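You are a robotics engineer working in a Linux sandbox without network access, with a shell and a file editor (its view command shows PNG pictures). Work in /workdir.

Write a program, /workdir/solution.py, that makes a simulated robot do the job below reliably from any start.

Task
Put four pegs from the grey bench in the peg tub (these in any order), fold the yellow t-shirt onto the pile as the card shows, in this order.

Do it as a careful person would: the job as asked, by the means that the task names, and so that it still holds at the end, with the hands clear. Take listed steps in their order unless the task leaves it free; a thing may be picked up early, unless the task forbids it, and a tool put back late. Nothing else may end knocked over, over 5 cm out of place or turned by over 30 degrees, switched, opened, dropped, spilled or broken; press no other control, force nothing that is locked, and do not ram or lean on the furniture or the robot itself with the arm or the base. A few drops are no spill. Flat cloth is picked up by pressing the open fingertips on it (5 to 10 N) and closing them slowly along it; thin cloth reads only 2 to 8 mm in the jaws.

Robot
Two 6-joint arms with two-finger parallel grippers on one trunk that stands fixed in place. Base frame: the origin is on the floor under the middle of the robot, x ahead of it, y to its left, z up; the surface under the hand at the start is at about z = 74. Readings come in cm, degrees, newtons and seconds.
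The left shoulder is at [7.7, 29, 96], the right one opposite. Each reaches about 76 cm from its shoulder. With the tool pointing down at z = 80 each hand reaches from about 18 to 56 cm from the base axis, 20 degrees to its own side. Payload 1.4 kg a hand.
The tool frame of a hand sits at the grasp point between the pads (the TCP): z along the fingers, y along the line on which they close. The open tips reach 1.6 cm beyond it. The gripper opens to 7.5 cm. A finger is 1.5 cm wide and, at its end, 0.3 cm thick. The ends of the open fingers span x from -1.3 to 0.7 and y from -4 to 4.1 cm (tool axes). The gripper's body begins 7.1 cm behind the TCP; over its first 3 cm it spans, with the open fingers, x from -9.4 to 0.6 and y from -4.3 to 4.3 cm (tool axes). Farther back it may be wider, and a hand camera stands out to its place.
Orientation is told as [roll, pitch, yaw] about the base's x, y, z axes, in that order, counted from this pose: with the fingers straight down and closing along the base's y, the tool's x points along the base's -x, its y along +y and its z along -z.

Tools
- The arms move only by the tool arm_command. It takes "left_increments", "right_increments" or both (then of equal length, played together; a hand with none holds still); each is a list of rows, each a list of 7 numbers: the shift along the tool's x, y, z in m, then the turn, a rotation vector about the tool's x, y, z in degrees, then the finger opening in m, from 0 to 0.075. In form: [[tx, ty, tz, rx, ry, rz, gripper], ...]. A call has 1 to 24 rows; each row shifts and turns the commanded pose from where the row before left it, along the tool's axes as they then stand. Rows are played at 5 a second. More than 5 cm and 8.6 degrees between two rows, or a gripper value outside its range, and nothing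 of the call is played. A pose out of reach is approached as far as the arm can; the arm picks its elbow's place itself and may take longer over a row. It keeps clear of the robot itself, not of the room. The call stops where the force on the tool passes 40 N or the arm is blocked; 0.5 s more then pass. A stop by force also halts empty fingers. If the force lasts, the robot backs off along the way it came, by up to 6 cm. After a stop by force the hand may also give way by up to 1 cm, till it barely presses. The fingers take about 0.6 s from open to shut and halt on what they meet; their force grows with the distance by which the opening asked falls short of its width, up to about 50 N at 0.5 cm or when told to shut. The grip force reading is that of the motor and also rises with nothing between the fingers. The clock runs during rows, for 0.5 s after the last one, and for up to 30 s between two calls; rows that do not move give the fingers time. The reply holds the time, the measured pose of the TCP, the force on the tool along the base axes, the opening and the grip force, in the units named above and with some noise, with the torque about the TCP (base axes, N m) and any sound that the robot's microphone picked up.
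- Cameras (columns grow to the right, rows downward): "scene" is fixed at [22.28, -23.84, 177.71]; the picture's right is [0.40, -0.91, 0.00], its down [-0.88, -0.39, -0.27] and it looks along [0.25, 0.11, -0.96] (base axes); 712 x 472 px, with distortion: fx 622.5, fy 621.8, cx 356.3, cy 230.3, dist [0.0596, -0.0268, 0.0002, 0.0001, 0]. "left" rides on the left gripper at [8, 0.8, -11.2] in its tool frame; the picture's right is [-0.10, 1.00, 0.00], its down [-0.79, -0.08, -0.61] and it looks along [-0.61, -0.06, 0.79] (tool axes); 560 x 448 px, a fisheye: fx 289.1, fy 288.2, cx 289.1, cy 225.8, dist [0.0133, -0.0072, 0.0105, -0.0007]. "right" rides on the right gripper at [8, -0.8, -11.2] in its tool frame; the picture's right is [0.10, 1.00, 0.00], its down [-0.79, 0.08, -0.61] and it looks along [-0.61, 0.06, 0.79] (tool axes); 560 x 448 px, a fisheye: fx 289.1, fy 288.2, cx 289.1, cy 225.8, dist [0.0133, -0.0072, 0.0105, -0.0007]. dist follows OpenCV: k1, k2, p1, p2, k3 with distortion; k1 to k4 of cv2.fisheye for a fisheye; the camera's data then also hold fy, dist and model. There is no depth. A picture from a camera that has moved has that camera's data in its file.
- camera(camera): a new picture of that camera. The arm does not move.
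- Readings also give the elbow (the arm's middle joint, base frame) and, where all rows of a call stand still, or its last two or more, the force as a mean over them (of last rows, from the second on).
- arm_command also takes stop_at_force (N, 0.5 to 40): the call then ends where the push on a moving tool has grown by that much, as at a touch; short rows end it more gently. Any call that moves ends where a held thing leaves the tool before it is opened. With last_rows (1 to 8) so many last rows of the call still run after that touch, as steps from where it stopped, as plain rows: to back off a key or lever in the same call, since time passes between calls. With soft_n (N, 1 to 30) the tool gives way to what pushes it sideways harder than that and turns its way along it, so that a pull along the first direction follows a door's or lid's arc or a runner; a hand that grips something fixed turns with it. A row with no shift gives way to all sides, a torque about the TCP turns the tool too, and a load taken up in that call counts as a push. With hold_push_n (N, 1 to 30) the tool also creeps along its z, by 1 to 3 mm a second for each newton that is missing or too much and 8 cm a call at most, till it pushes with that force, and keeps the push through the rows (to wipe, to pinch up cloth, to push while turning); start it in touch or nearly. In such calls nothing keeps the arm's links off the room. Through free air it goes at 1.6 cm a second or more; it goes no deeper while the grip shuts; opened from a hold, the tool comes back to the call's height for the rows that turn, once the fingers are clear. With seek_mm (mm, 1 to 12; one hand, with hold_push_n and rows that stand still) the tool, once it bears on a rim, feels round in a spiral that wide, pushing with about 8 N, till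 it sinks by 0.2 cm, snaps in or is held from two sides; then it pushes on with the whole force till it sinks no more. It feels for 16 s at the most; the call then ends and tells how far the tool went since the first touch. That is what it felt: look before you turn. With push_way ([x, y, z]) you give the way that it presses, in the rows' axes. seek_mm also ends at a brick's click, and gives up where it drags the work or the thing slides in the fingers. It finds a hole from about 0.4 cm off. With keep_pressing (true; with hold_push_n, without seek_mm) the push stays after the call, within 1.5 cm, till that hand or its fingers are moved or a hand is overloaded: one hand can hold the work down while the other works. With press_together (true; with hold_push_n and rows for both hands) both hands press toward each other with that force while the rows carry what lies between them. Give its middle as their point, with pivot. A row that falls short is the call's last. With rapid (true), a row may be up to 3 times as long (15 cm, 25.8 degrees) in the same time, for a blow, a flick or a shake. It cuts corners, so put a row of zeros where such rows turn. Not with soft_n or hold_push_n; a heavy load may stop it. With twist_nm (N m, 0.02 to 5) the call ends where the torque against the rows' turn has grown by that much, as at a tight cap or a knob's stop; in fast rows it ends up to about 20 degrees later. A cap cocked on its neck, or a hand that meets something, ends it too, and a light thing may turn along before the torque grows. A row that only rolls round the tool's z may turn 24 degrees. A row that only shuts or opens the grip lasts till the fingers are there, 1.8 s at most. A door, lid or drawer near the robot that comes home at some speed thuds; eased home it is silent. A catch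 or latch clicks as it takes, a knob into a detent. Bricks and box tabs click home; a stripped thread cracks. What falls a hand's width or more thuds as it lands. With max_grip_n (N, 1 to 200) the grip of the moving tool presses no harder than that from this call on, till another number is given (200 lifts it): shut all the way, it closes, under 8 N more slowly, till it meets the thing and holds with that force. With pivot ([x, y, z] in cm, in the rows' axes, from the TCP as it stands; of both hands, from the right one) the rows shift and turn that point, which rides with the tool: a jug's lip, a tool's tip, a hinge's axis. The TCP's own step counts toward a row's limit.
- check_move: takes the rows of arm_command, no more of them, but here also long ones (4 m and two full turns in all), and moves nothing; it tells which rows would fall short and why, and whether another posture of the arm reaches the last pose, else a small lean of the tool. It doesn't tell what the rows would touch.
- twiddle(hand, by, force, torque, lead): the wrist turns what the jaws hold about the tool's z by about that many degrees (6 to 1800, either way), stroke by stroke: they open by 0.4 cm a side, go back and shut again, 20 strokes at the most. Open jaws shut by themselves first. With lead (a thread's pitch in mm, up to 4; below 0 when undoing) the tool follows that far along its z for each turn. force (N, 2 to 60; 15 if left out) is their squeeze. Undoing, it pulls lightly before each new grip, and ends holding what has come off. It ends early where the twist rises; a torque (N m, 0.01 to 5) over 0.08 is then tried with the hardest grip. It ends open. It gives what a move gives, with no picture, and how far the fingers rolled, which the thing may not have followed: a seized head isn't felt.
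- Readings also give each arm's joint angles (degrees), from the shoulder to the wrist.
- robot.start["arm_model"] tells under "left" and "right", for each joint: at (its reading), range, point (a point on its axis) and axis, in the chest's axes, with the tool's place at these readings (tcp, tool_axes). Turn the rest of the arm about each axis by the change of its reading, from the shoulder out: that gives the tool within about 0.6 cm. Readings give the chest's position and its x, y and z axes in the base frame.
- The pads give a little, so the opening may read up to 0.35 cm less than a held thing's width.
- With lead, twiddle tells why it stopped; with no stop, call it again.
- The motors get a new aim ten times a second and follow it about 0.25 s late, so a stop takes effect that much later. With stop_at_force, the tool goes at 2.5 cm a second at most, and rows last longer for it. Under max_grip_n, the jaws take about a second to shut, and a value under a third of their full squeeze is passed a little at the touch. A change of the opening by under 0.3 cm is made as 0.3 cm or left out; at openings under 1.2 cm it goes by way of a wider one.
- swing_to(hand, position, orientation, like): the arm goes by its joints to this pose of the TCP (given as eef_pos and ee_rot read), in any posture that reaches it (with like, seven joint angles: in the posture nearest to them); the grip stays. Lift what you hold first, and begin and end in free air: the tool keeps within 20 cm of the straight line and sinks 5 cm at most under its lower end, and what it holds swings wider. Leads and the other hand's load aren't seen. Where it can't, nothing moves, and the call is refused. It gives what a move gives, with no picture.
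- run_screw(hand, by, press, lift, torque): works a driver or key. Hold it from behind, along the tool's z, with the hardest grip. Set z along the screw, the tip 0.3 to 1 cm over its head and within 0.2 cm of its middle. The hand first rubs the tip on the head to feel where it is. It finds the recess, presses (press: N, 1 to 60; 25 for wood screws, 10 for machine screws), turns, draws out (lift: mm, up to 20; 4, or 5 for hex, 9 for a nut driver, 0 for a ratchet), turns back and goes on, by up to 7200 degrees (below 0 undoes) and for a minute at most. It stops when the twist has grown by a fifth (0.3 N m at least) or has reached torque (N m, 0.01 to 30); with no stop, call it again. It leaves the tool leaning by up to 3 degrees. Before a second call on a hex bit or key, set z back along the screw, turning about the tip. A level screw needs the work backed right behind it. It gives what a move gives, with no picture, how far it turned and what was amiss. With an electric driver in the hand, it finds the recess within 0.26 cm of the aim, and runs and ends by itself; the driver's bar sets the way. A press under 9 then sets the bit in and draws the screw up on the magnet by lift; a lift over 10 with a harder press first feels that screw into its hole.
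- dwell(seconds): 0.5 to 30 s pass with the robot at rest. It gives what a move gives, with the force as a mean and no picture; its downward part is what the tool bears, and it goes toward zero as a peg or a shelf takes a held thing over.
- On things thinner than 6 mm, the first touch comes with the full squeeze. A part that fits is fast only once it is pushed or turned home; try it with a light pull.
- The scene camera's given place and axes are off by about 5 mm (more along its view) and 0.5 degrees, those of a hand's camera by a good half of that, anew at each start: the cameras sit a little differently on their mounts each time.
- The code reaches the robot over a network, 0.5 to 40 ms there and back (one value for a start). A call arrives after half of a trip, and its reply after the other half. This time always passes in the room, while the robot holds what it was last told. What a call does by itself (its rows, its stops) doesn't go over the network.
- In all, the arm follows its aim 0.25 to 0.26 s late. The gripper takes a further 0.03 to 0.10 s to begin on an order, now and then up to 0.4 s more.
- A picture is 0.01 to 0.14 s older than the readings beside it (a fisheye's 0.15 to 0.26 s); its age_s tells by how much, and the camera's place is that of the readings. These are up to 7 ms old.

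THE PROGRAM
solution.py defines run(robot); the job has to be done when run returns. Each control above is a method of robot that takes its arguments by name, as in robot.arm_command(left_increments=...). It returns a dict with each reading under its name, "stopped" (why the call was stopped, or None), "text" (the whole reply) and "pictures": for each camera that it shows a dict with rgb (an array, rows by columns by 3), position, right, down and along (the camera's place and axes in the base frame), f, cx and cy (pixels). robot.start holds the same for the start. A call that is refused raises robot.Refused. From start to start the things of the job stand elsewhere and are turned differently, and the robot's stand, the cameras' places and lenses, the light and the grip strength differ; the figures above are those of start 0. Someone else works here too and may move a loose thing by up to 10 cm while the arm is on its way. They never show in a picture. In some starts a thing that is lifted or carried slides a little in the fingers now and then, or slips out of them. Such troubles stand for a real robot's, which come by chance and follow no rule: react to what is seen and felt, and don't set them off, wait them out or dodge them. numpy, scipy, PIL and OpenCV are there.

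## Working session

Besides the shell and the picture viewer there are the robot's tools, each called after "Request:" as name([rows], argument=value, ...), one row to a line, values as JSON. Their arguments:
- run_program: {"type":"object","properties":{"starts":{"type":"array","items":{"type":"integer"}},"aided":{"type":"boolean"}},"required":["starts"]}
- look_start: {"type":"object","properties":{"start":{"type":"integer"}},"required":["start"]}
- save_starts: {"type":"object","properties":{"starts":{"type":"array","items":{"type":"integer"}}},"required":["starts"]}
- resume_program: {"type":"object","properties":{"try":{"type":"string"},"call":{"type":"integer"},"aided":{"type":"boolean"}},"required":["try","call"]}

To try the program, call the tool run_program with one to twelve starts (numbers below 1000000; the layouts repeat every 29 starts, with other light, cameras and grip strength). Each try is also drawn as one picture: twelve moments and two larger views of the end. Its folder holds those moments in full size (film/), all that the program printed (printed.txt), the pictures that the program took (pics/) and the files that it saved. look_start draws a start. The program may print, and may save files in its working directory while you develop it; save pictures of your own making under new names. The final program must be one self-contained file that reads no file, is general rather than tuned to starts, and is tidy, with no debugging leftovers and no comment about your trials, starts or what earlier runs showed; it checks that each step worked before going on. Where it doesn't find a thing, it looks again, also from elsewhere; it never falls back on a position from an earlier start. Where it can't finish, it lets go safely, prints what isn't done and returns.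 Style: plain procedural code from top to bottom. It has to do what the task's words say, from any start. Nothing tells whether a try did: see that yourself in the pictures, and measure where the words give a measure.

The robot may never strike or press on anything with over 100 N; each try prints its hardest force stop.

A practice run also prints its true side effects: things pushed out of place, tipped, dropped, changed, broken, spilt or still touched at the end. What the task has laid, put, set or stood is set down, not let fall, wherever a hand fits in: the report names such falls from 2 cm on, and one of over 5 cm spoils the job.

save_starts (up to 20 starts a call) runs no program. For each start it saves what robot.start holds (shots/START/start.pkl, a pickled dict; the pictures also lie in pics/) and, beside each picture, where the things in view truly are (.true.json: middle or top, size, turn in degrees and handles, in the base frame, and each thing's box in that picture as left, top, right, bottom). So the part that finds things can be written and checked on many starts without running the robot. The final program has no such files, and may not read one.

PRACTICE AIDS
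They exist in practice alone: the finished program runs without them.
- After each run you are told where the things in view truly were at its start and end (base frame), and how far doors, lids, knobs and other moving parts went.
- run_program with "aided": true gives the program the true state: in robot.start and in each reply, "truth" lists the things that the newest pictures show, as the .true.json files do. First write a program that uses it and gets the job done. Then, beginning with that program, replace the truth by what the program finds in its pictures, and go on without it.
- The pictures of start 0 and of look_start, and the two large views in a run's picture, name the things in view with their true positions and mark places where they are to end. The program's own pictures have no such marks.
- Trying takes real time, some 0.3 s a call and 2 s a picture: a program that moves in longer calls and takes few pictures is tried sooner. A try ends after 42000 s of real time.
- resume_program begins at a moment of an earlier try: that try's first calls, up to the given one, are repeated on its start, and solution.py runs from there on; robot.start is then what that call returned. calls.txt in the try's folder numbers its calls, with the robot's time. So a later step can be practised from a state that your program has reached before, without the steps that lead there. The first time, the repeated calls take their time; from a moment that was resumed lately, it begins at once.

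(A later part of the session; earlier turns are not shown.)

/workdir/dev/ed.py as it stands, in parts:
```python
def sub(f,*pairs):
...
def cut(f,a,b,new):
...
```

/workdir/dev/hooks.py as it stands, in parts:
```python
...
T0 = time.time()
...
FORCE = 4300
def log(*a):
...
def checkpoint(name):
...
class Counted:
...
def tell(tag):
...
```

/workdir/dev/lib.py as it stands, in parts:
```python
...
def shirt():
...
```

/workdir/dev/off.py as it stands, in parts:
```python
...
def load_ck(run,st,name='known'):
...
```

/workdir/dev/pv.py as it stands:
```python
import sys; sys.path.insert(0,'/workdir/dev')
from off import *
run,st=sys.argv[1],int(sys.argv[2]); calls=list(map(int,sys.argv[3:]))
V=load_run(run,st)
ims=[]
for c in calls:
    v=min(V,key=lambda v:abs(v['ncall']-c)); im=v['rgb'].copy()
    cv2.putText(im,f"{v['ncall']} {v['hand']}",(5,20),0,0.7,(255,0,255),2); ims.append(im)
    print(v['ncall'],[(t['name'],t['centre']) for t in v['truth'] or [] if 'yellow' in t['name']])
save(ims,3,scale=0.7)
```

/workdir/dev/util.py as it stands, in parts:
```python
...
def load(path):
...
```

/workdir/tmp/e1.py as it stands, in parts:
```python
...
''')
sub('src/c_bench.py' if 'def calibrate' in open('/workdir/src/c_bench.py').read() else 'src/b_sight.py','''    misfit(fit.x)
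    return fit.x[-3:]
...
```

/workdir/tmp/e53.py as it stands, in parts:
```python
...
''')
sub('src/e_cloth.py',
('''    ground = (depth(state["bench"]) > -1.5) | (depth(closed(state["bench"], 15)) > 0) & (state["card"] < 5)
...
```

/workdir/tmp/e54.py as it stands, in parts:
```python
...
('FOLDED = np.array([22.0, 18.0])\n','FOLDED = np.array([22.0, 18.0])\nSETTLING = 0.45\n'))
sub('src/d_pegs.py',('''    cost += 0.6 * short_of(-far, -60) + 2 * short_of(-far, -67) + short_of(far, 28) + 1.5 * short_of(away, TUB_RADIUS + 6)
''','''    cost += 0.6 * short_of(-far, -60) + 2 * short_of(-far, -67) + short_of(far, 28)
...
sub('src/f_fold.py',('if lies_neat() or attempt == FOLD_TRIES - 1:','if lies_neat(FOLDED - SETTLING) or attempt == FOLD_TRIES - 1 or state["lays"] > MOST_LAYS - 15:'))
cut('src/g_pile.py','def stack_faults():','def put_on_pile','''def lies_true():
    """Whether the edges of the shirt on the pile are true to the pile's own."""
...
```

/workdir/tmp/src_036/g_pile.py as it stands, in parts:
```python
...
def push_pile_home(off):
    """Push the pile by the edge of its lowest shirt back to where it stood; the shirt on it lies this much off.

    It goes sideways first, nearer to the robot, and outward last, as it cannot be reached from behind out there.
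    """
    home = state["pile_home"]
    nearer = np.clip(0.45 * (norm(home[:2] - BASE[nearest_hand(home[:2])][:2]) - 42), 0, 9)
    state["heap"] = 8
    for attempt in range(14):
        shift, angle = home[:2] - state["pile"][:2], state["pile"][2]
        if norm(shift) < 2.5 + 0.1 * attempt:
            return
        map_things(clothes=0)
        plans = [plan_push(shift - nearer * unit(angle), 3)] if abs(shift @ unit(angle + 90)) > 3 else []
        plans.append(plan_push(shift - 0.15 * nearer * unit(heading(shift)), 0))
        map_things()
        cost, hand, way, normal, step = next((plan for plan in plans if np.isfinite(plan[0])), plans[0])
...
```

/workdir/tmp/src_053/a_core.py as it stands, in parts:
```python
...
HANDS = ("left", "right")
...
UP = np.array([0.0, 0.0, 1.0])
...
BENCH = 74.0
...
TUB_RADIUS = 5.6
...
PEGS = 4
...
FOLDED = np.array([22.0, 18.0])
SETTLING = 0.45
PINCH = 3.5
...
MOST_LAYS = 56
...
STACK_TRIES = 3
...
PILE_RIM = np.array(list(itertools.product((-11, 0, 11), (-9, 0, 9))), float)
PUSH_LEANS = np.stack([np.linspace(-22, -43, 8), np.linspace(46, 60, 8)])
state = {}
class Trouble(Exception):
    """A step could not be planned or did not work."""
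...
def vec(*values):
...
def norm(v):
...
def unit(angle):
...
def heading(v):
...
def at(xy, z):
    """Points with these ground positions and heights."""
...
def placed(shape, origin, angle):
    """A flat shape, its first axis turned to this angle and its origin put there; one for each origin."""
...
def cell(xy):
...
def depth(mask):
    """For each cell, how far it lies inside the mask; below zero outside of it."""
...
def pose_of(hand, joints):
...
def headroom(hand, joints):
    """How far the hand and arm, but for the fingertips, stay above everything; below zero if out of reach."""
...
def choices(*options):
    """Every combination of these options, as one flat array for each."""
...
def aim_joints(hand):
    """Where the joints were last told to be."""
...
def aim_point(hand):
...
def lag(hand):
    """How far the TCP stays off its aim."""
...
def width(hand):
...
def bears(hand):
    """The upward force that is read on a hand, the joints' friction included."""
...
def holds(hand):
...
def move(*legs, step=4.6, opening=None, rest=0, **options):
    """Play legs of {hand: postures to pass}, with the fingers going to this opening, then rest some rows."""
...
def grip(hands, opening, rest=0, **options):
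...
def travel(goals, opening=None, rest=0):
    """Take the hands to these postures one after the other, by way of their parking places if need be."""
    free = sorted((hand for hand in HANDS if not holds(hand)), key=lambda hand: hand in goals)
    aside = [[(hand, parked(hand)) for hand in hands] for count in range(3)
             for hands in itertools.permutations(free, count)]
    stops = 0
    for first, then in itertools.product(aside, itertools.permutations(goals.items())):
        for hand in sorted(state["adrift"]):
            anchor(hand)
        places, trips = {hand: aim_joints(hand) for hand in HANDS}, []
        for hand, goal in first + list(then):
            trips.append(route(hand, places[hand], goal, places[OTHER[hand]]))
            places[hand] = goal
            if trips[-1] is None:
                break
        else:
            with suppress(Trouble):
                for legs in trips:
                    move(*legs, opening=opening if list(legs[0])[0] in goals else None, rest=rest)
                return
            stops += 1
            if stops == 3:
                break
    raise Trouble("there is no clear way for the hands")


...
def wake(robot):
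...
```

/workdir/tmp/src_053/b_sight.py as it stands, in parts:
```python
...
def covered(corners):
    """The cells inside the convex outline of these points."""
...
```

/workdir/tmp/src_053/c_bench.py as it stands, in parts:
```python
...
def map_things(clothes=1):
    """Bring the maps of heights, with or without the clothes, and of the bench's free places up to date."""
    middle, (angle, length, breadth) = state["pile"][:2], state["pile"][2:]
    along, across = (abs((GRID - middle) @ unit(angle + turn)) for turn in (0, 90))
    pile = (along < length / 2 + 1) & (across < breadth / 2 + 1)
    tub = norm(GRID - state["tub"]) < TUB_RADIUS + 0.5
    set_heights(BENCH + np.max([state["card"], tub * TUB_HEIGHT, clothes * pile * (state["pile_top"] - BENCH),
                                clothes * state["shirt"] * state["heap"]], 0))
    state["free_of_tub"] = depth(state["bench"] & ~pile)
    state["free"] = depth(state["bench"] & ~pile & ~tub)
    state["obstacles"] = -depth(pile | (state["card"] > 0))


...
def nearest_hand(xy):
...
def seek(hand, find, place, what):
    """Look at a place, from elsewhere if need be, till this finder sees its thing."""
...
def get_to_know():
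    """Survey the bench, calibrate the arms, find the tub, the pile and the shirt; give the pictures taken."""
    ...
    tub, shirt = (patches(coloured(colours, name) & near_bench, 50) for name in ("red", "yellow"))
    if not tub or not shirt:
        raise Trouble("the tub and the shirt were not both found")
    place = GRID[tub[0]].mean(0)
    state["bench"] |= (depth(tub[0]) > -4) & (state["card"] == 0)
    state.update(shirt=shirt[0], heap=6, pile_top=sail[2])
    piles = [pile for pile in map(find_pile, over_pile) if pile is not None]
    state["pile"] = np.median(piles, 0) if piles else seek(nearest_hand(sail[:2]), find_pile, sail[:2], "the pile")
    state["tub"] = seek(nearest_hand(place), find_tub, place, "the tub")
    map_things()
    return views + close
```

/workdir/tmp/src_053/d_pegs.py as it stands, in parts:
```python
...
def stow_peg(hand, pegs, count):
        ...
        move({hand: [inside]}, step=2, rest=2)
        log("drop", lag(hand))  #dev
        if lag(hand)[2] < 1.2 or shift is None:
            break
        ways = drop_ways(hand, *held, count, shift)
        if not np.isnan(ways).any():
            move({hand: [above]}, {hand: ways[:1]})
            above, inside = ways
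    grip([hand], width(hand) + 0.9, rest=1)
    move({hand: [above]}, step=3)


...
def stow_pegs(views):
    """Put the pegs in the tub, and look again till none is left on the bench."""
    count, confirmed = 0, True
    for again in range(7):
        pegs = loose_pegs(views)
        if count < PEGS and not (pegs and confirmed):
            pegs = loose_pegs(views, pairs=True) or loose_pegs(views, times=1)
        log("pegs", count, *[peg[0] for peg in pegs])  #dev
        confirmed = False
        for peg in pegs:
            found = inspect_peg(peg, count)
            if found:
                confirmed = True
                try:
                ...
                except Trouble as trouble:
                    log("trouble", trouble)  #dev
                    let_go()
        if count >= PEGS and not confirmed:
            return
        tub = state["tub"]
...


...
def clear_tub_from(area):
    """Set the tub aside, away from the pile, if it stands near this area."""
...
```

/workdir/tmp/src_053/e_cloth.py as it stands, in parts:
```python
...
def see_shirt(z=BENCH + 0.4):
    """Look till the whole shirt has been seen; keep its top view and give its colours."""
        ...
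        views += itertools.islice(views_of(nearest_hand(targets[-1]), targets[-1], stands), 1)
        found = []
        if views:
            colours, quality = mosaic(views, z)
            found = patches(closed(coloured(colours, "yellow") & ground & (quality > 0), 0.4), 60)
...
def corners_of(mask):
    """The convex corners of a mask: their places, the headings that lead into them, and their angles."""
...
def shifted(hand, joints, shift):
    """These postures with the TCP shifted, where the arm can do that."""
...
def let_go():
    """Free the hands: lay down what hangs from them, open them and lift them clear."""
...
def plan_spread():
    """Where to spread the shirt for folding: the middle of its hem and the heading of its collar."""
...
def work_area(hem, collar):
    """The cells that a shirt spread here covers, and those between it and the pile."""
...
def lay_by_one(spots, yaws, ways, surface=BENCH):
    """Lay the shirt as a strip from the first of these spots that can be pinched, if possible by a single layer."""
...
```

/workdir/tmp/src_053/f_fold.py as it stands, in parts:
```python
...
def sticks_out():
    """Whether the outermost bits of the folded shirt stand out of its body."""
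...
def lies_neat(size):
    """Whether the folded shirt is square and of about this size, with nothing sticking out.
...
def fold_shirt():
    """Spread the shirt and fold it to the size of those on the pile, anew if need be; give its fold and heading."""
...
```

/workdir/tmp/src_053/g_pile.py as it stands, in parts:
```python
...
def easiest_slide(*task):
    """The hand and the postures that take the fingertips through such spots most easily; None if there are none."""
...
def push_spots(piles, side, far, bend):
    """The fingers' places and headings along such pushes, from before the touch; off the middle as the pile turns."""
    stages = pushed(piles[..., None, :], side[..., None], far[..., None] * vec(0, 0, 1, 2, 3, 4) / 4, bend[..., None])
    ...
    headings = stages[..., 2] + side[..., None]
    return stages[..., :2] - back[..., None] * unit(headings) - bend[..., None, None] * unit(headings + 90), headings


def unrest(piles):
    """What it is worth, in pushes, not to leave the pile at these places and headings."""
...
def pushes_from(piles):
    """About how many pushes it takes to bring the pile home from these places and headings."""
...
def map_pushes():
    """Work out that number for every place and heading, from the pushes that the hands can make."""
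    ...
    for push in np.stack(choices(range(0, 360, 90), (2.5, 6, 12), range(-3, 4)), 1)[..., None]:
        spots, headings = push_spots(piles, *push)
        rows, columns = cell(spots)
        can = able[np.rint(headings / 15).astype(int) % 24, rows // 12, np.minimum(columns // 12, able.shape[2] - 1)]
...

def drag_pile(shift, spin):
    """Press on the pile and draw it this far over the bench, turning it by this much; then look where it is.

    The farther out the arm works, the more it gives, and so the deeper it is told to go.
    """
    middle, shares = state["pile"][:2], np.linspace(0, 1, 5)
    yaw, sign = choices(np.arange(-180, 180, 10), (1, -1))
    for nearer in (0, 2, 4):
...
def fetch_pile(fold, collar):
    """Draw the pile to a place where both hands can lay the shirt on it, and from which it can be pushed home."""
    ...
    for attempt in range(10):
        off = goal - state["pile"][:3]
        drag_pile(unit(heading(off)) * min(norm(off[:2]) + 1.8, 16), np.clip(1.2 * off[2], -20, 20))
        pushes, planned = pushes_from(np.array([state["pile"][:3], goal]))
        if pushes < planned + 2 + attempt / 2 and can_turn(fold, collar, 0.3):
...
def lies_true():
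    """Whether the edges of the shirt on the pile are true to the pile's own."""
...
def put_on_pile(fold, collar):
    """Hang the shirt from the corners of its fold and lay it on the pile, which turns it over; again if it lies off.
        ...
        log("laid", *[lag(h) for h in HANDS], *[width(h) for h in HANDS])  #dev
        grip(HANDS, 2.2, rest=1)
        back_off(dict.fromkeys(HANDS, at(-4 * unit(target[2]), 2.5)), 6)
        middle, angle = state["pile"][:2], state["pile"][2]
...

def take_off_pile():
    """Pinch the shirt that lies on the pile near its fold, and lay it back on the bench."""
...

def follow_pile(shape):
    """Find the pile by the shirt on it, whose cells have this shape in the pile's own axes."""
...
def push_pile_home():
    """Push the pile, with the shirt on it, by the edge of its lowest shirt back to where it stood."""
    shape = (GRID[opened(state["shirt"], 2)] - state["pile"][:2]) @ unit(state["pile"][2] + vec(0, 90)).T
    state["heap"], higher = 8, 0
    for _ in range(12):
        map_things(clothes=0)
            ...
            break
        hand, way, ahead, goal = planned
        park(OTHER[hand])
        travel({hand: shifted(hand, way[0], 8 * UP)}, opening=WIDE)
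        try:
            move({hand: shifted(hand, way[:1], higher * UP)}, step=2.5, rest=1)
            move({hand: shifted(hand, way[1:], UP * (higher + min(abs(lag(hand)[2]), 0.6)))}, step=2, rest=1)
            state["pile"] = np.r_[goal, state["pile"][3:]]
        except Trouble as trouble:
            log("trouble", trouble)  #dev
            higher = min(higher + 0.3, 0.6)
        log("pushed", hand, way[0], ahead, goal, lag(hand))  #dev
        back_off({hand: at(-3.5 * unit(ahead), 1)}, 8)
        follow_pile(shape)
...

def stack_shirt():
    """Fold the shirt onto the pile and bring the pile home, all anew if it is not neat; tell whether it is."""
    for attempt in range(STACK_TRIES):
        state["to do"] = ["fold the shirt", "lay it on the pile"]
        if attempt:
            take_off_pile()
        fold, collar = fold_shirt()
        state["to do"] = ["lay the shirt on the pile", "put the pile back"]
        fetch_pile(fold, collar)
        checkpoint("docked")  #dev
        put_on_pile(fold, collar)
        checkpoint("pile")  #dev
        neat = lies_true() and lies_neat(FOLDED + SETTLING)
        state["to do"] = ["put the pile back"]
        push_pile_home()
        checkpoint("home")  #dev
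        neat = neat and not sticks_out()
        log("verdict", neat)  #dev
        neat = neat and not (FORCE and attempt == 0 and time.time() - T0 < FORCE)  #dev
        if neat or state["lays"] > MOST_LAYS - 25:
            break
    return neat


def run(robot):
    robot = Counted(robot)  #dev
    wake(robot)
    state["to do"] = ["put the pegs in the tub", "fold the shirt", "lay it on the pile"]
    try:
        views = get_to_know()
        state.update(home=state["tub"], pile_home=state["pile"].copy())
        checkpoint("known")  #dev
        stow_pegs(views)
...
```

View /workdir/tmp/s.png

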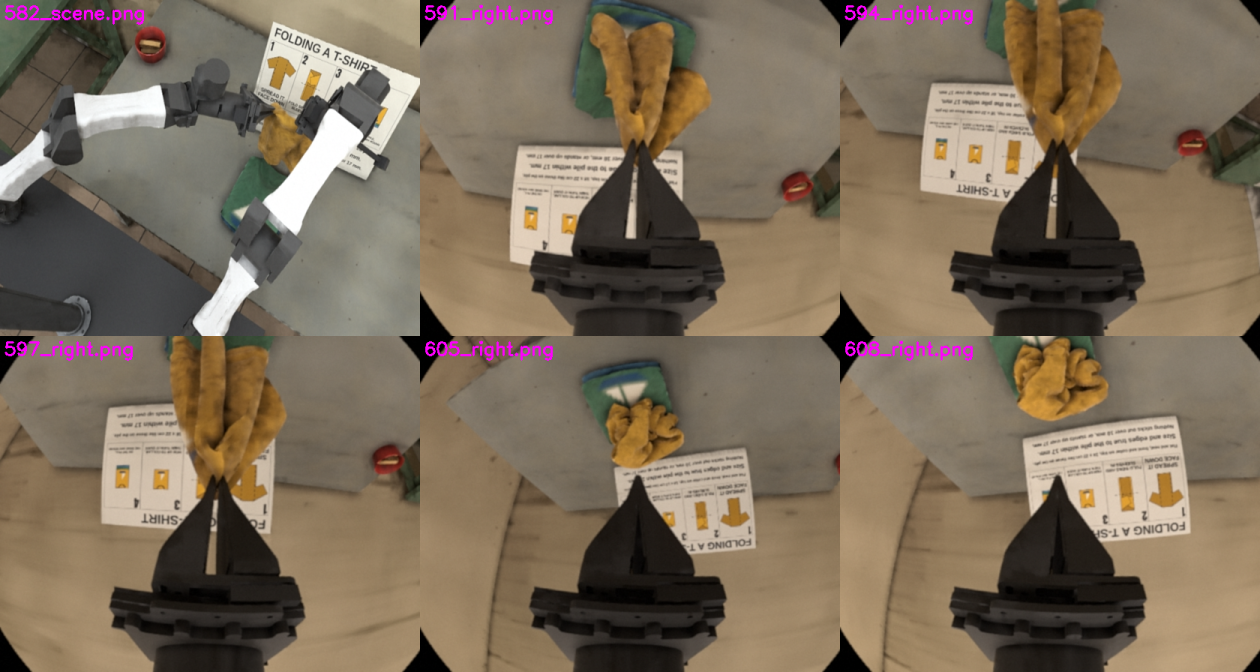

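```bash
cd /workdir && grep -n -B3 -A3 "STOP" runs/053_start280/log.txt | cut -c1-420 | sed 's/the commanded pose is now the measured one//'; grep calibrated runs/053_start280/log.txt
```

```text
102-406:616/2124 seen 7 area 1132 0.8 78.1
103-406:616/2124 flat [] 0
104-406:616/2124 strip left [38.8,33.5] -90.0 60.0 -6.0
105:407:619/2126 STOP stopped in row 8 (left hand): the arm was blocked;  [] [-32.3,71.6,28.3,39.2,100.1,11.4]
106-408:620/2127 anchor left False [-0.4,0.3,-0.6]
107-409:621/2127 anchor right False [0.0,0.0,0.0]
108-415:626/2131 shifts [2.0,-1.2,0.0]
--
139-508:784/3020 hem 2.5
140-508:784/3020 face up False 180.4 True
141-514:793/3029 shifts [-0.5,0.2,0.0] [0.5,-0.5,0.0]
142:516:796/3060 STOP stopped in row 4 (left hand): the force on the tool passed its limit at 67 N (the readings are from after the stop);  [] [-20.2,71.7,43.1,51.1,84.8,-20.0] [16.9,72.5,41.4,51.6,94.2,16.0]
143:517:797/3090 STOP stopped in row 4 (left hand): the force on the tool passed its limit at 43 N (the readings are from after the stop);  [] [-20.2,71.2,42.7,52.0,84.8,-20.0] [16.9,72.1,41.0,52.5,94.2,16.0]
144-518:799/3109 press [0.4,-0.0,-0.1,0.3,0.6] [0.1,0.0,-0.0,0.3,-2.1]
145-519:800/3124 press [0.5,-0.1,0.1,0.3,1.4] [0.0,-0.0,0.2,0.3,0.8]
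146-520:801/3156 shut 0.3 0.2
--
274-909:1387/6496 edges [[-6.2,-7.2,-8.2,-8.5,-8.8,-10.0,-9.0],[5.0,7.2,8.8,9.8,9.8,9.5,5.5]]
275-909:1387/6496 checkpoint sides
276-909:1387/6496 hem fold [[64.1,9.5],[61.5,-1.2]] 36.5 1.5 True True
277:910:1390/6498 STOP stopped in row 10 (left hand): the arm was blocked;  [] [-16.6,68.5,30.7,49.3,105.6,25.3]
278-911:1391/6499 anchor left False [-0.3,0.1,0.0]
279-912:1392/6499 anchor right False [0.0,0.0,0.0]
280-919:1401/6506 shifts [2.0,-0.2,0.0] [0.0,-0.2,0.0]
94:121/159 calibrated 25 0.3 [-0.6,-0.6,0.7,-6.2,0.8,0.9,-0.6,-0.2,-0.1,-2.4,1.0,-1.5,-0.2,-1.2,2.6,0.3,-0.2,-0.0] [40.0,-62.1,78.0]
```

```bash
cd /workdir && python3 dev/pv.py 053 280 406 415 511 514 909 919 2>&1 | cut -c1-100; python3 - <<'E'
import sys; sys.path.insert(0,'/workdir/dev')
from off import *
load_ck('053',280,'flat'); print(state['tub'],state['spread'],state['straightest'])
for q in ([-32.3,71.6,28.3,39.2,100.1,11.4],[-20.2,71.7,43.1,51.1,84.8,-20.0],[-16.6,68.5,30.7,49.3,105.6,25.3]):
    q=np.array(q); t,a=pose_of('left',q); print(t.round(1),a[:,2].round(2),headroom('left',q).round(1),state['card'][cell(t)])
V=pickle.load(open('runs/053_start280/views.pkl','rb'))
print({t['name']:(t['centre'],t.get('yaw'),t.get('size')) for v in V for t in v['truth'] or [] if 'card' in t['name'] or 'tub' in t['name'] and 400<v['ncall']<900})
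E
```

```text
406 [('yellow t-shirt', [40.2, 8.2, 74.4])]
415 [('yellow t-shirt', [40.2, 8.2, 74.4])]
512 [('yellow t-shirt', [38.4, -3.1, 74.6])]
514 [('yellow t-shirt', [38.4, -3.1, 74.6])]
909 [('yellow t-shirt', [42.3, 7.9, 74.9])]
919 [('yellow t-shirt', [42.3, 7.9, 74.9])]
[71.26388889 30.54166667] (array([63.75,  4.75]), np.float64(177.5)) {'left': np.float64(25.0), 'right': np.float64(25.0)}
[59.5 -6.2 85.1] [ 0.45 -0.49 -0.74] 12.2 0.0
[56.3 11.5 75.1] [ 0.26  0.   -0.97] 2.4 0.0
[63.5 10.1 85.2] [ 0.41 -0.4  -0.82] 12.5 0.0
{'folding card': ([76.9, -13.4, 87.3], -84.0, [42.0, 19.3, 26.5]), 'peg tub': ([67.9, 31.3, 76.3], -78.0, [11.2, 10.9, 4.5])}
```

View /workdir/tmp/s.png

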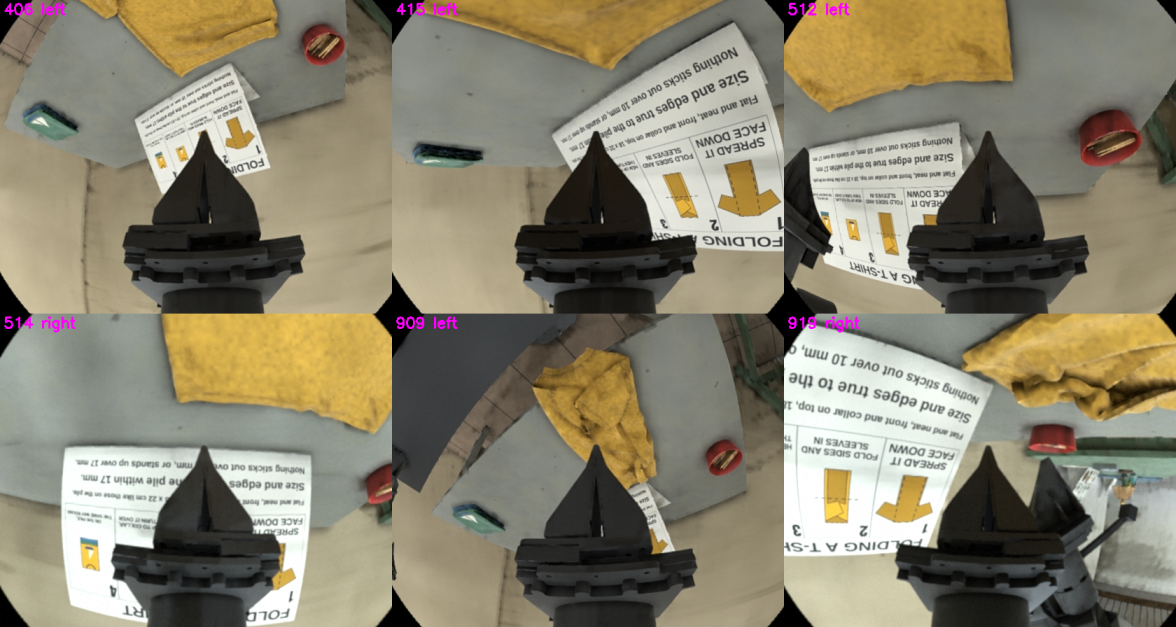

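```bash
cd /workdir && grep -n 'state\["free"\]' src/*.py | cut -c1-110; cat > tmp/ed53.py <<'E'
import sys; sys.path.insert(0,'/workdir/dev')
from ed import *
sub('src/d_pegs.py',
('''    grip([hand], width(hand) + 0.9, rest=1)
    move({hand: [above]}, step=3)
''','''    move({hand: [shifted(hand, inside, UP * max(lag(hand)[2] - 0.4, 0))]})
    grip([hand], width(hand) + 0.9, rest=1)
    move({hand: [above]}, step=3)
'''),
('''                    log("trouble", trouble)  #dev
                    let_go()
        if count >= PEGS''','''                    log("trouble", trouble)  #dev
                    count += int(norm(aim_point(found[0])[:2] - state["tub"]) < TUB_RADIUS)
                    let_go()
        if count >= PEGS'''),
('''    """Put the pegs in the tub, and look again till none is left on the bench."""''',
'''    """Put the pegs in the tub, and look again till none is left on the bench.

    A peg that is let go over the tub counts, also after a stop; if it missed the tub, it is found on the bench again.
    """'''))
sub('src/c_bench.py',
('''    """Bring the maps of heights, with or without the clothes, and of the bench's free places up to date."""''',
'''    """Bring the maps of heights, with or without the clothes, and of the bench's free places up to date.

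    The way between the pile and its home is kept free of the shirt.
    """'''),
('''    state["free"] = depth(state["bench"] & ~pile & ~tub)
''','''    way = covered(np.vstack([placed(PILE_RIM, place[:2], place[2]) for place in (state["pile"], state["pile_home"])]))
    state["free"] = depth(state["bench"] & ~pile & ~way & ~tub)
'''),
('''    state["tub"] = seek(nearest_hand(place), find_tub, place, "the tub")
    map_things()
''','''    state["tub"] = seek(nearest_hand(place), find_tub, place, "the tub")
    state.update(home=state["tub"], pile_home=state["pile"].copy())
    map_things()
'''))
sub('src/e_cloth.py',
('''        found = []
        if views:
''','''        if any(width(hand) > 0.15 for hand in HANDS if holds(hand)):
            raise Trouble("the shirt clings to a hand")
        found = []
        if views:
'''))
sub('src/g_pile.py',
('''        state.update(home=state["tub"], pile_home=state["pile"].copy())
''',''),
('''def drag_pile(shift, spin):
    """Press on the pile and draw it this far over the bench, turning it by this much; then look where it is.
''','''def drag_pile(goal, beyond):
    """Press on the pile and draw it toward a place and heading, aiming this far beyond; then look where it is.
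'''),
('''    middle, shares = state["pile"][:2], np.linspace(0, 1, 5)
''','''    middle, off, shares = state["pile"][:2], goal - state["pile"][:3], np.linspace(0, 1, 5)
    shift, spin = unit(heading(off)) * min(norm(off[:2]) + beyond, 16), np.clip(1.2 * off[2], -20, 20)
'''),
('''        off = goal - state["pile"][:3]
        drag_pile(unit(heading(off)) * min(norm(off[:2]) + 1.8, 16), np.clip(1.2 * off[2], -20, 20))
''','''        drag_pile(goal, 1.8)
'''),
('''        grip(HANDS, 2.2, rest=1)
''','''        move({hand: [shifted(hand, aim_joints(hand), 0.5 * UP)] for hand in HANDS}, opening=PINCH, rest=2)
'''))
cut('src/g_pile.py','def take_off_pile():','def follow_pile(shape):','''def clear_pile():
    """Lay the shirt back on the bench, if it hangs from a hand or lies on the pile, and draw the pile toward home."""
    middle, angle = state["pile"][:2], state["pile"][2]
    state["heap"] = 0
    map_things()
    let_go()
    see_shirt(state["pile_top"] + 1.5)
    spots = placed(vec(*itertools.product((-7, 0, 7), (5, -5, 0))), middle, angle)
    spots = spots[depth(state["shirt"])[cell(spots)] > 1.5]
    if len(spots):
        lay_by_one(spots, itertools.repeat(angle), itertools.repeat(-90), state["pile_top"] + 0.5)
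    state["pile"] = seek(nearest_hand(middle), find_pile, middle, "the pile")
    map_things()
    for _ in range(5):
        if unrest(state["pile"][:3]) > 4:
            drag_pile(state["pile_home"][:3], 0)


def plan_push():
    """Hand, postures and last heading of the best push toward home, and the pile's place at each; else None."""
    pile = state["pile"][:3]
    side, far, bend = choices(range(0, 360, 90), np.arange(2, 14.5), np.arange(-3, 3.1, 0.5))
    stages, spots, headings = push_spots(pile, side, far, bend)
    cost = 1 + 0.06 * bend ** 2 + pushes_from(stages[:, -1])
    for best in np.argsort(cost)[:(cost < min(unrest(pile), 19)).sum()]:
        slide = easiest_slide(spots[best], headings[best] + vec((180,), (0,)), PUSH_LEANS, BENCH)
        if slide:
            return *slide, headings[best, -1], stages[best]


def feel_bench(hand, joints):
    """Lower the fingertips through this posture till they meet something; give how far above it that is."""
    move({hand: [shifted(hand, joints, 1.8 * UP)]}, step=2.5, rest=2)
    free = lag(hand)[2]
    for height in np.arange(0.5, -2.6, -0.5):
        move({hand: [shifted(hand, joints, height * UP)]}, rest=1)
        log("feel", height, lag(hand), bears(hand))  #dev
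        if lag(hand)[2] > min(free, 0.4) + 0.4:
            break
    return height + lag(hand)[2]


def push_pile(hand, way, ahead, stages):
    """Push with the fingertips just off the bench; stop if they ride up, which would part the shirts of the pile."""
    for back in (0, 2.5, 5):
        start = shifted(hand, way[0], at(-back * unit(ahead), 0))
        found = feel_bench(hand, start)
        if found < 1.2:
            break
    way = shifted(hand, np.vstack([start, way[1:]]), UP * (min(found, 1.2) + 0.2))
    log("found", found, back)  #dev
    for joints, stage in zip(way, stages):
        move({hand: [joints]}, step=2)
        state["pile"] = np.r_[stage, state["pile"][3:]]
        log("stage", lag(hand), bears(hand))  #dev
        if lag(hand)[2] > 0.75:
            return


''')
sub('src/g_pile.py',
('''    """The fingers' places and headings along such pushes, from before the touch; off the middle as the pile turns."""''',
'''    """The pile's stages along such pushes, and the fingers' places and headings: off the middle as the pile turns."""'''),
('''    return stages[..., :2] - back[..., None] * unit(headings) - bend[..., None, None] * unit(headings + 90), headings
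''','''    spots = stages[..., :2] - back[..., None] * unit(headings) - bend[..., None, None] * unit(headings + 90)
    return stages, spots, headings
'''),
('''        spots, headings = push_spots(piles, *push)
''','''        _, spots, headings = push_spots(piles, *push)
'''),
('''    state["heap"], higher = 8, 0
''','''    state["heap"] = 8
'''),
('''        hand, way, ahead, goal = planned
''','''        hand, way, ahead, _ = planned
'''),
('''            move({hand: shifted(hand, way[:1], higher * UP)}, step=2.5, rest=1)
            move({hand: shifted(hand, way[1:], UP * (higher + min(abs(lag(hand)[2]), 0.6)))}, step=2, rest=1)
            state["pile"] = np.r_[goal, state["pile"][3:]]
''','''            push_pile(*planned)
'''),
('''            higher = min(higher + 0.3, 0.6)
        log("pushed", hand, way[0], ahead, goal, lag(hand))  #dev
''','''            pass
        log("pushed", hand, way[0], ahead, planned[3][-1], lag(hand))  #dev
'''))
cut('src/g_pile.py','def stack_shirt():','def run(robot):','''def stack_shirt():
    """Fold the shirt onto the pile and bring the pile home, all anew if it is not neat; tell whether it is."""
    for attempt in itertools.count(1):
        state["to do"] = ["fold the shirt", "lay it on the pile"]
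        fold, collar = fold_shirt()
        last = attempt == STACK_TRIES or state["lays"] > MOST_LAYS - 25
        state["to do"] = ["lay the shirt on the pile", "put the pile back"]
        fetch_pile(fold, collar)
        checkpoint("docked")  #dev
        try:
            put_on_pile(fold, collar)
            neat = lies_true() and lies_neat(FOLDED + SETTLING)
        except Trouble as trouble:
            log("trouble", trouble)  #dev
            if last:
                raise
            neat = False
        checkpoint("pile")  #dev
        neat = neat and not (FORCE and attempt == 1 and time.time() - T0 < FORCE)  #dev
        if neat or last:
            state["to do"] = ["put the pile back"]
            push_pile_home()
            checkpoint("home")  #dev
            neat = neat and not sticks_out()
        log("verdict", neat)  #dev
        if neat or last:
            return neat
        state["to do"] = ["fold the shirt neatly onto the pile", "put the pile back"]
        clear_pile()


''')
E
python3 tmp/ed53.py; cat dev/ed.py; cat dev/hooks2.py; sed -n '/^def push_pile_home/,/^# ---/p' src/g_pile.py
```

```text
src/c_bench.py:45:    state["free"] = depth(state["bench"] & ~pile & ~tub)
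src/e_cloth.py:265:    room = state["free"][cell(placed(np.stack(choices(np.linspace(0, 48, 7), (-5, 5)), 1), 
src/e_cloth.py:267:    cost += short_of(state["free"][cell(paths[:, 0])], 4) - 0.1 * run
src/e_cloth.py:370:    cost = short_of(state["free"][cell(placed(sheet, end, trail))], margins).sum(1) + 0.02 
src/e_cloth.py:371:    cost += short_of(state["free"][cell(placed(vec((0, -12), (0, 0), (0, 12)), middles[:, 0
def sub(f,*pairs):
    if isinstance(pairs[0],str): pairs=[pairs]
    f='/workdir/'+f; s=open(f).read()
    for a,b in pairs:
        assert s.count(a)==1,(f,a,s.count(a)); s=s.replace(a,b)
    open(f,'w').write(s)
def cut(f,a,b,new):
    f='/workdir/'+f; s=open(f).read(); i=s.index(a); j=s.index(b,i+1) if b else len(s); open(f,'w').write(s[:i]+new+s[j:])


def restore(robot, path):
    robot = Counted(robot)
    robot.start = dict(robot.start, pictures=pickle.load(open('/workdir/shots/0/start.pkl', 'rb'))['pictures'])
    wake(robot)
    saved = pickle.loads(zlib.decompress(open(path, 'rb').read()))
    state.update({k: v for k, v in saved.items() if k not in ('aim', 'opening', 'kept', 'truth')}); state['card'] = state['card'].astype(float); state['heap'] = 0
    map_things()
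    row = lambda h: [[0, 0, -0.01, 0, 0, 0, round(state['opening'][h] / 100, 4) * (width(h) > 1.2)]] * 2
    state['reply'] = state['robot'].arm_command(left_increments=row('left'), right_increments=row('right'), stop_at_force=0.5)
    log('resync', state['reply']['stopped'])
    state['aim'] = {hand: read_pose(hand) for hand in HANDS}
    state['opening'] = {h: min(width(h), 7.5) * (width(h) > 1.2) for h in HANDS}
    log('lag', lag('left'), lag('right'))


def keep_views():
    state['robot'].camera(camera='scene')
    state['robot'].camera(camera='right')


def side_view(hand, target, far=22, height=81):
    """a low picture of a place, for my own eyes"""
    park(OTHER[hand])
    facing = bearing(hand, target)
    for tilt in (100, 90, 80, 70, 60):
        for z in (height, height + 3, height + 6):
            axes = tool(facing + 180, tilt, facing)
            for ax in (tool(facing + 90, tilt, facing), tool(facing - 90, tilt, facing), tool(facing, tilt - 20)):
                joints = solve(hand, at(target - far * unit(facing), z), ax)
                if leeway(hand, joints) > 0.5:
                    travel({hand: joints}, opening=0, rest=2); snapshot(hand); log('side view', tilt, z, joints); return
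    log('no side view')
def push_pile_home():
    """Push the pile, with the shirt on it, by the edge of its lowest shirt back to where it stood."""
    shape = (GRID[opened(state["shirt"], 2)] - state["pile"][:2]) @ unit(state["pile"][2] + vec(0, 90)).T
    state["heap"] = 8
    for _ in range(12):
        map_things(clothes=0)
        planned = plan_push()
        map_things()
        if not planned:
            break
        hand, way, ahead, _ = planned
        park(OTHER[hand])
        travel({hand: shifted(hand, way[0], 8 * UP)}, opening=WIDE)
        try:
            push_pile(*planned)
        except Trouble as trouble:
            log("trouble", trouble)  #dev
            pass
        log("pushed", hand, way[0], ahead, planned[3][-1], lag(hand))  #dev
        back_off({hand: at(-3.5 * unit(ahead), 1)}, 8)
        follow_pile(shape)
    if unrest(state["pile"][:3]) > 3:
        raise Trouble("the pile is not back in its place")


# ---------------------------------------------------------------- the job
```

```bash
cd /workdir && python3 - <<'E'
import sys; sys.path.insert(0,'/workdir/dev')
from ed import *
sub('src/g_pile.py',('''        try:
            push_pile(*planned)
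        except Trouble as trouble:
            log("trouble", trouble)  #dev
            pass
''','''        with suppress(Trouble):
            push_pile(*planned)
'''))
E
cat > dev/p1.py <<'E'


def follow_pile(shape):
    map_things()
    state["pile"] = seek(nearest_hand(state["pile"][:2]), find_pile, state["pile"][:2], "the pile")
    tell("slid")
    log("pile now", state["pile"])


def run(robot):
    global LIMIT
    LIMIT = 1000
    robot = Counted(robot)
    wake(robot)
    try:
        views = get_to_know()
        stow_pegs(views)
        state["spread"] = hem, collar = plan_spread()
        clear_tub_from(work_area(hem, collar))
        state["heap"] = 0
        map_things()
        see_shirt()
        places, inward, angles = corners_of(state["shirt"])
        order = np.argsort(norm(places))
        global plan_strip
        real = plan_strip
        state["pile_home"], home = np.r_[46, -31, 10, state["pile"][3:]], state["pile_home"]
        map_things()
        lay_by_one(places[order] + 2.3 * unit(inward[order]), inward[order], itertools.repeat(90))
        state["pile_home"] = home
        see_shirt()
        map_pushes()
        for goal in (vec(47, -33, 20), vec(44, -28, -5), vec(47, -33, 20), vec(44, -28, -5)):
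            state["heap"] = 0
            map_things()
            for _ in range(4):
                if norm((goal - state["pile"][:3]) * (1, 1, 0.3)) > 4:
                    drag_pile(goal, 1.8)
            if goal[2] < 0 and "back" not in state:
                state["back"] = 1
                for _ in range(5):
                    if unrest(state["pile"][:3]) > 4:
                        drag_pile(state["pile_home"][:3], 0)
                log("dragged home", state["pile"], state["pile_home"])
            else:
                push_pile_home()
                log("at home", state["pile"], state["pile_home"])
    except Exception:
        log(traceback.format_exc())
E
dev/mk.sh && (cd dev && timeout 300 python3 fake.py 12; tail -32 ../tmp/f12/log.txt | cut -c1-120); dev/mk.sh p1
```

```text
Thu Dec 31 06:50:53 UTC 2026
Stopped, as the pile was not found. Not done: fold the shirt neatly onto the pile; put the pile back.
12 672
464:604/54 shifts [0.8,0.2,0.0] [0.5,0.5,0.0]
466:606/54 press [0.0,0.0,0.3,0.6,-0.2] [0.0,0.0,0.3,0.6,0.1]
467:607/54 shut 0.3 0.3
471:617/54 laid [0.0,0.0,0.0] [0.0,-0.0,0.0] 0.3 0.3
482:632/55 seen 10 area 403 0.2 80.5
482:632/55 stack ('t-sh', [53.2, -33.0, 76.2], None, 80.5, [[64.2, -31.2, 75.0], [49.2, -20.7, 74.5], [42.0, -33.3, 75.5
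482:632/55 off [0.5,-0.5] 0.0
482:632/55 edges of stack [-10.6,-9.7] [11.7,8.6]
482:632/55 neat [22.4,18.5] 97.4
482:632/55 out [0.5,0.4] [0.5,0.4]
482:632/55 checkpoint pile
482:632/55 verdict False
493:640/55 seen 11 area 403 0.2 80.5
493:640/55 strip right [36.5,20.8] -55.0 52.0 0.9
496:642/56 shifts [0.0,0.2,0.0]
498:644/56 press [-0.0,0.0,0.0,0.4,0.1]
499:645/56 press [-0.0,0.0,0.2,0.4,0.1]
500:646/56 shut 0.3
516:668/56 Traceback (most recent call last):
  File "/workdir/solution.py", line 2312, in run
    if not stack_shirt():
           ~~~~~~~~~~~^^
  File "/workdir/solution.py", line 2295, in stack_shirt
    clear_pile()
    ~~~~~~~~~~^^
  File "/workdir/solution.py", line 2183, in clear_pile
    state["pile"] = seek(nearest_hand(middle), find_pile, middle, "the pile")
                    ~~~~^^^^^^^^^^^^^^^^^^^^^^^^^^^^^^^^^^^^^^^^^^^^^^^^^^^^^
  File "/workdir/solution.py", line 840, in seek
    raise Trouble(f"{what} was not found")
sol.Trouble: the pile was not found

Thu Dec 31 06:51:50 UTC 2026
```

```bash
cd /workdir && python3 - <<'E'
import sys; sys.path.insert(0,'/workdir/dev')
from ed import *
sub('src/g_pile.py',('''    let_go()
    see_shirt(state["pile_top"] + 1.5)
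    spots = placed(vec(*itertools.product((-7, 0, 7), (5, -5, 0))), middle, angle)
    spots = spots[depth(state["shirt"])[cell(spots)] > 1.5]
    if len(spots):
        lay_by_one(spots, itertools.repeat(angle), itertools.repeat(-90), state["pile_top"] + 0.5)
''','''    spots = placed(vec(*itertools.product((-7, 0, 7), (5, -5, 0))), middle, angle)
    for _ in range(4):
        with suppress(Trouble):
            let_go()
            see_shirt(state["pile_top"] + 1.5)
            under = spots[depth(state["shirt"])[cell(spots)] > 1.5]
            if not len(under):
                break
            lay_by_one(under, itertools.repeat(angle), itertools.repeat(-90), state["pile_top"] + 0.5)
'''))
E
dev/mk.sh p1
```

```text
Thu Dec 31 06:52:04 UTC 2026
```

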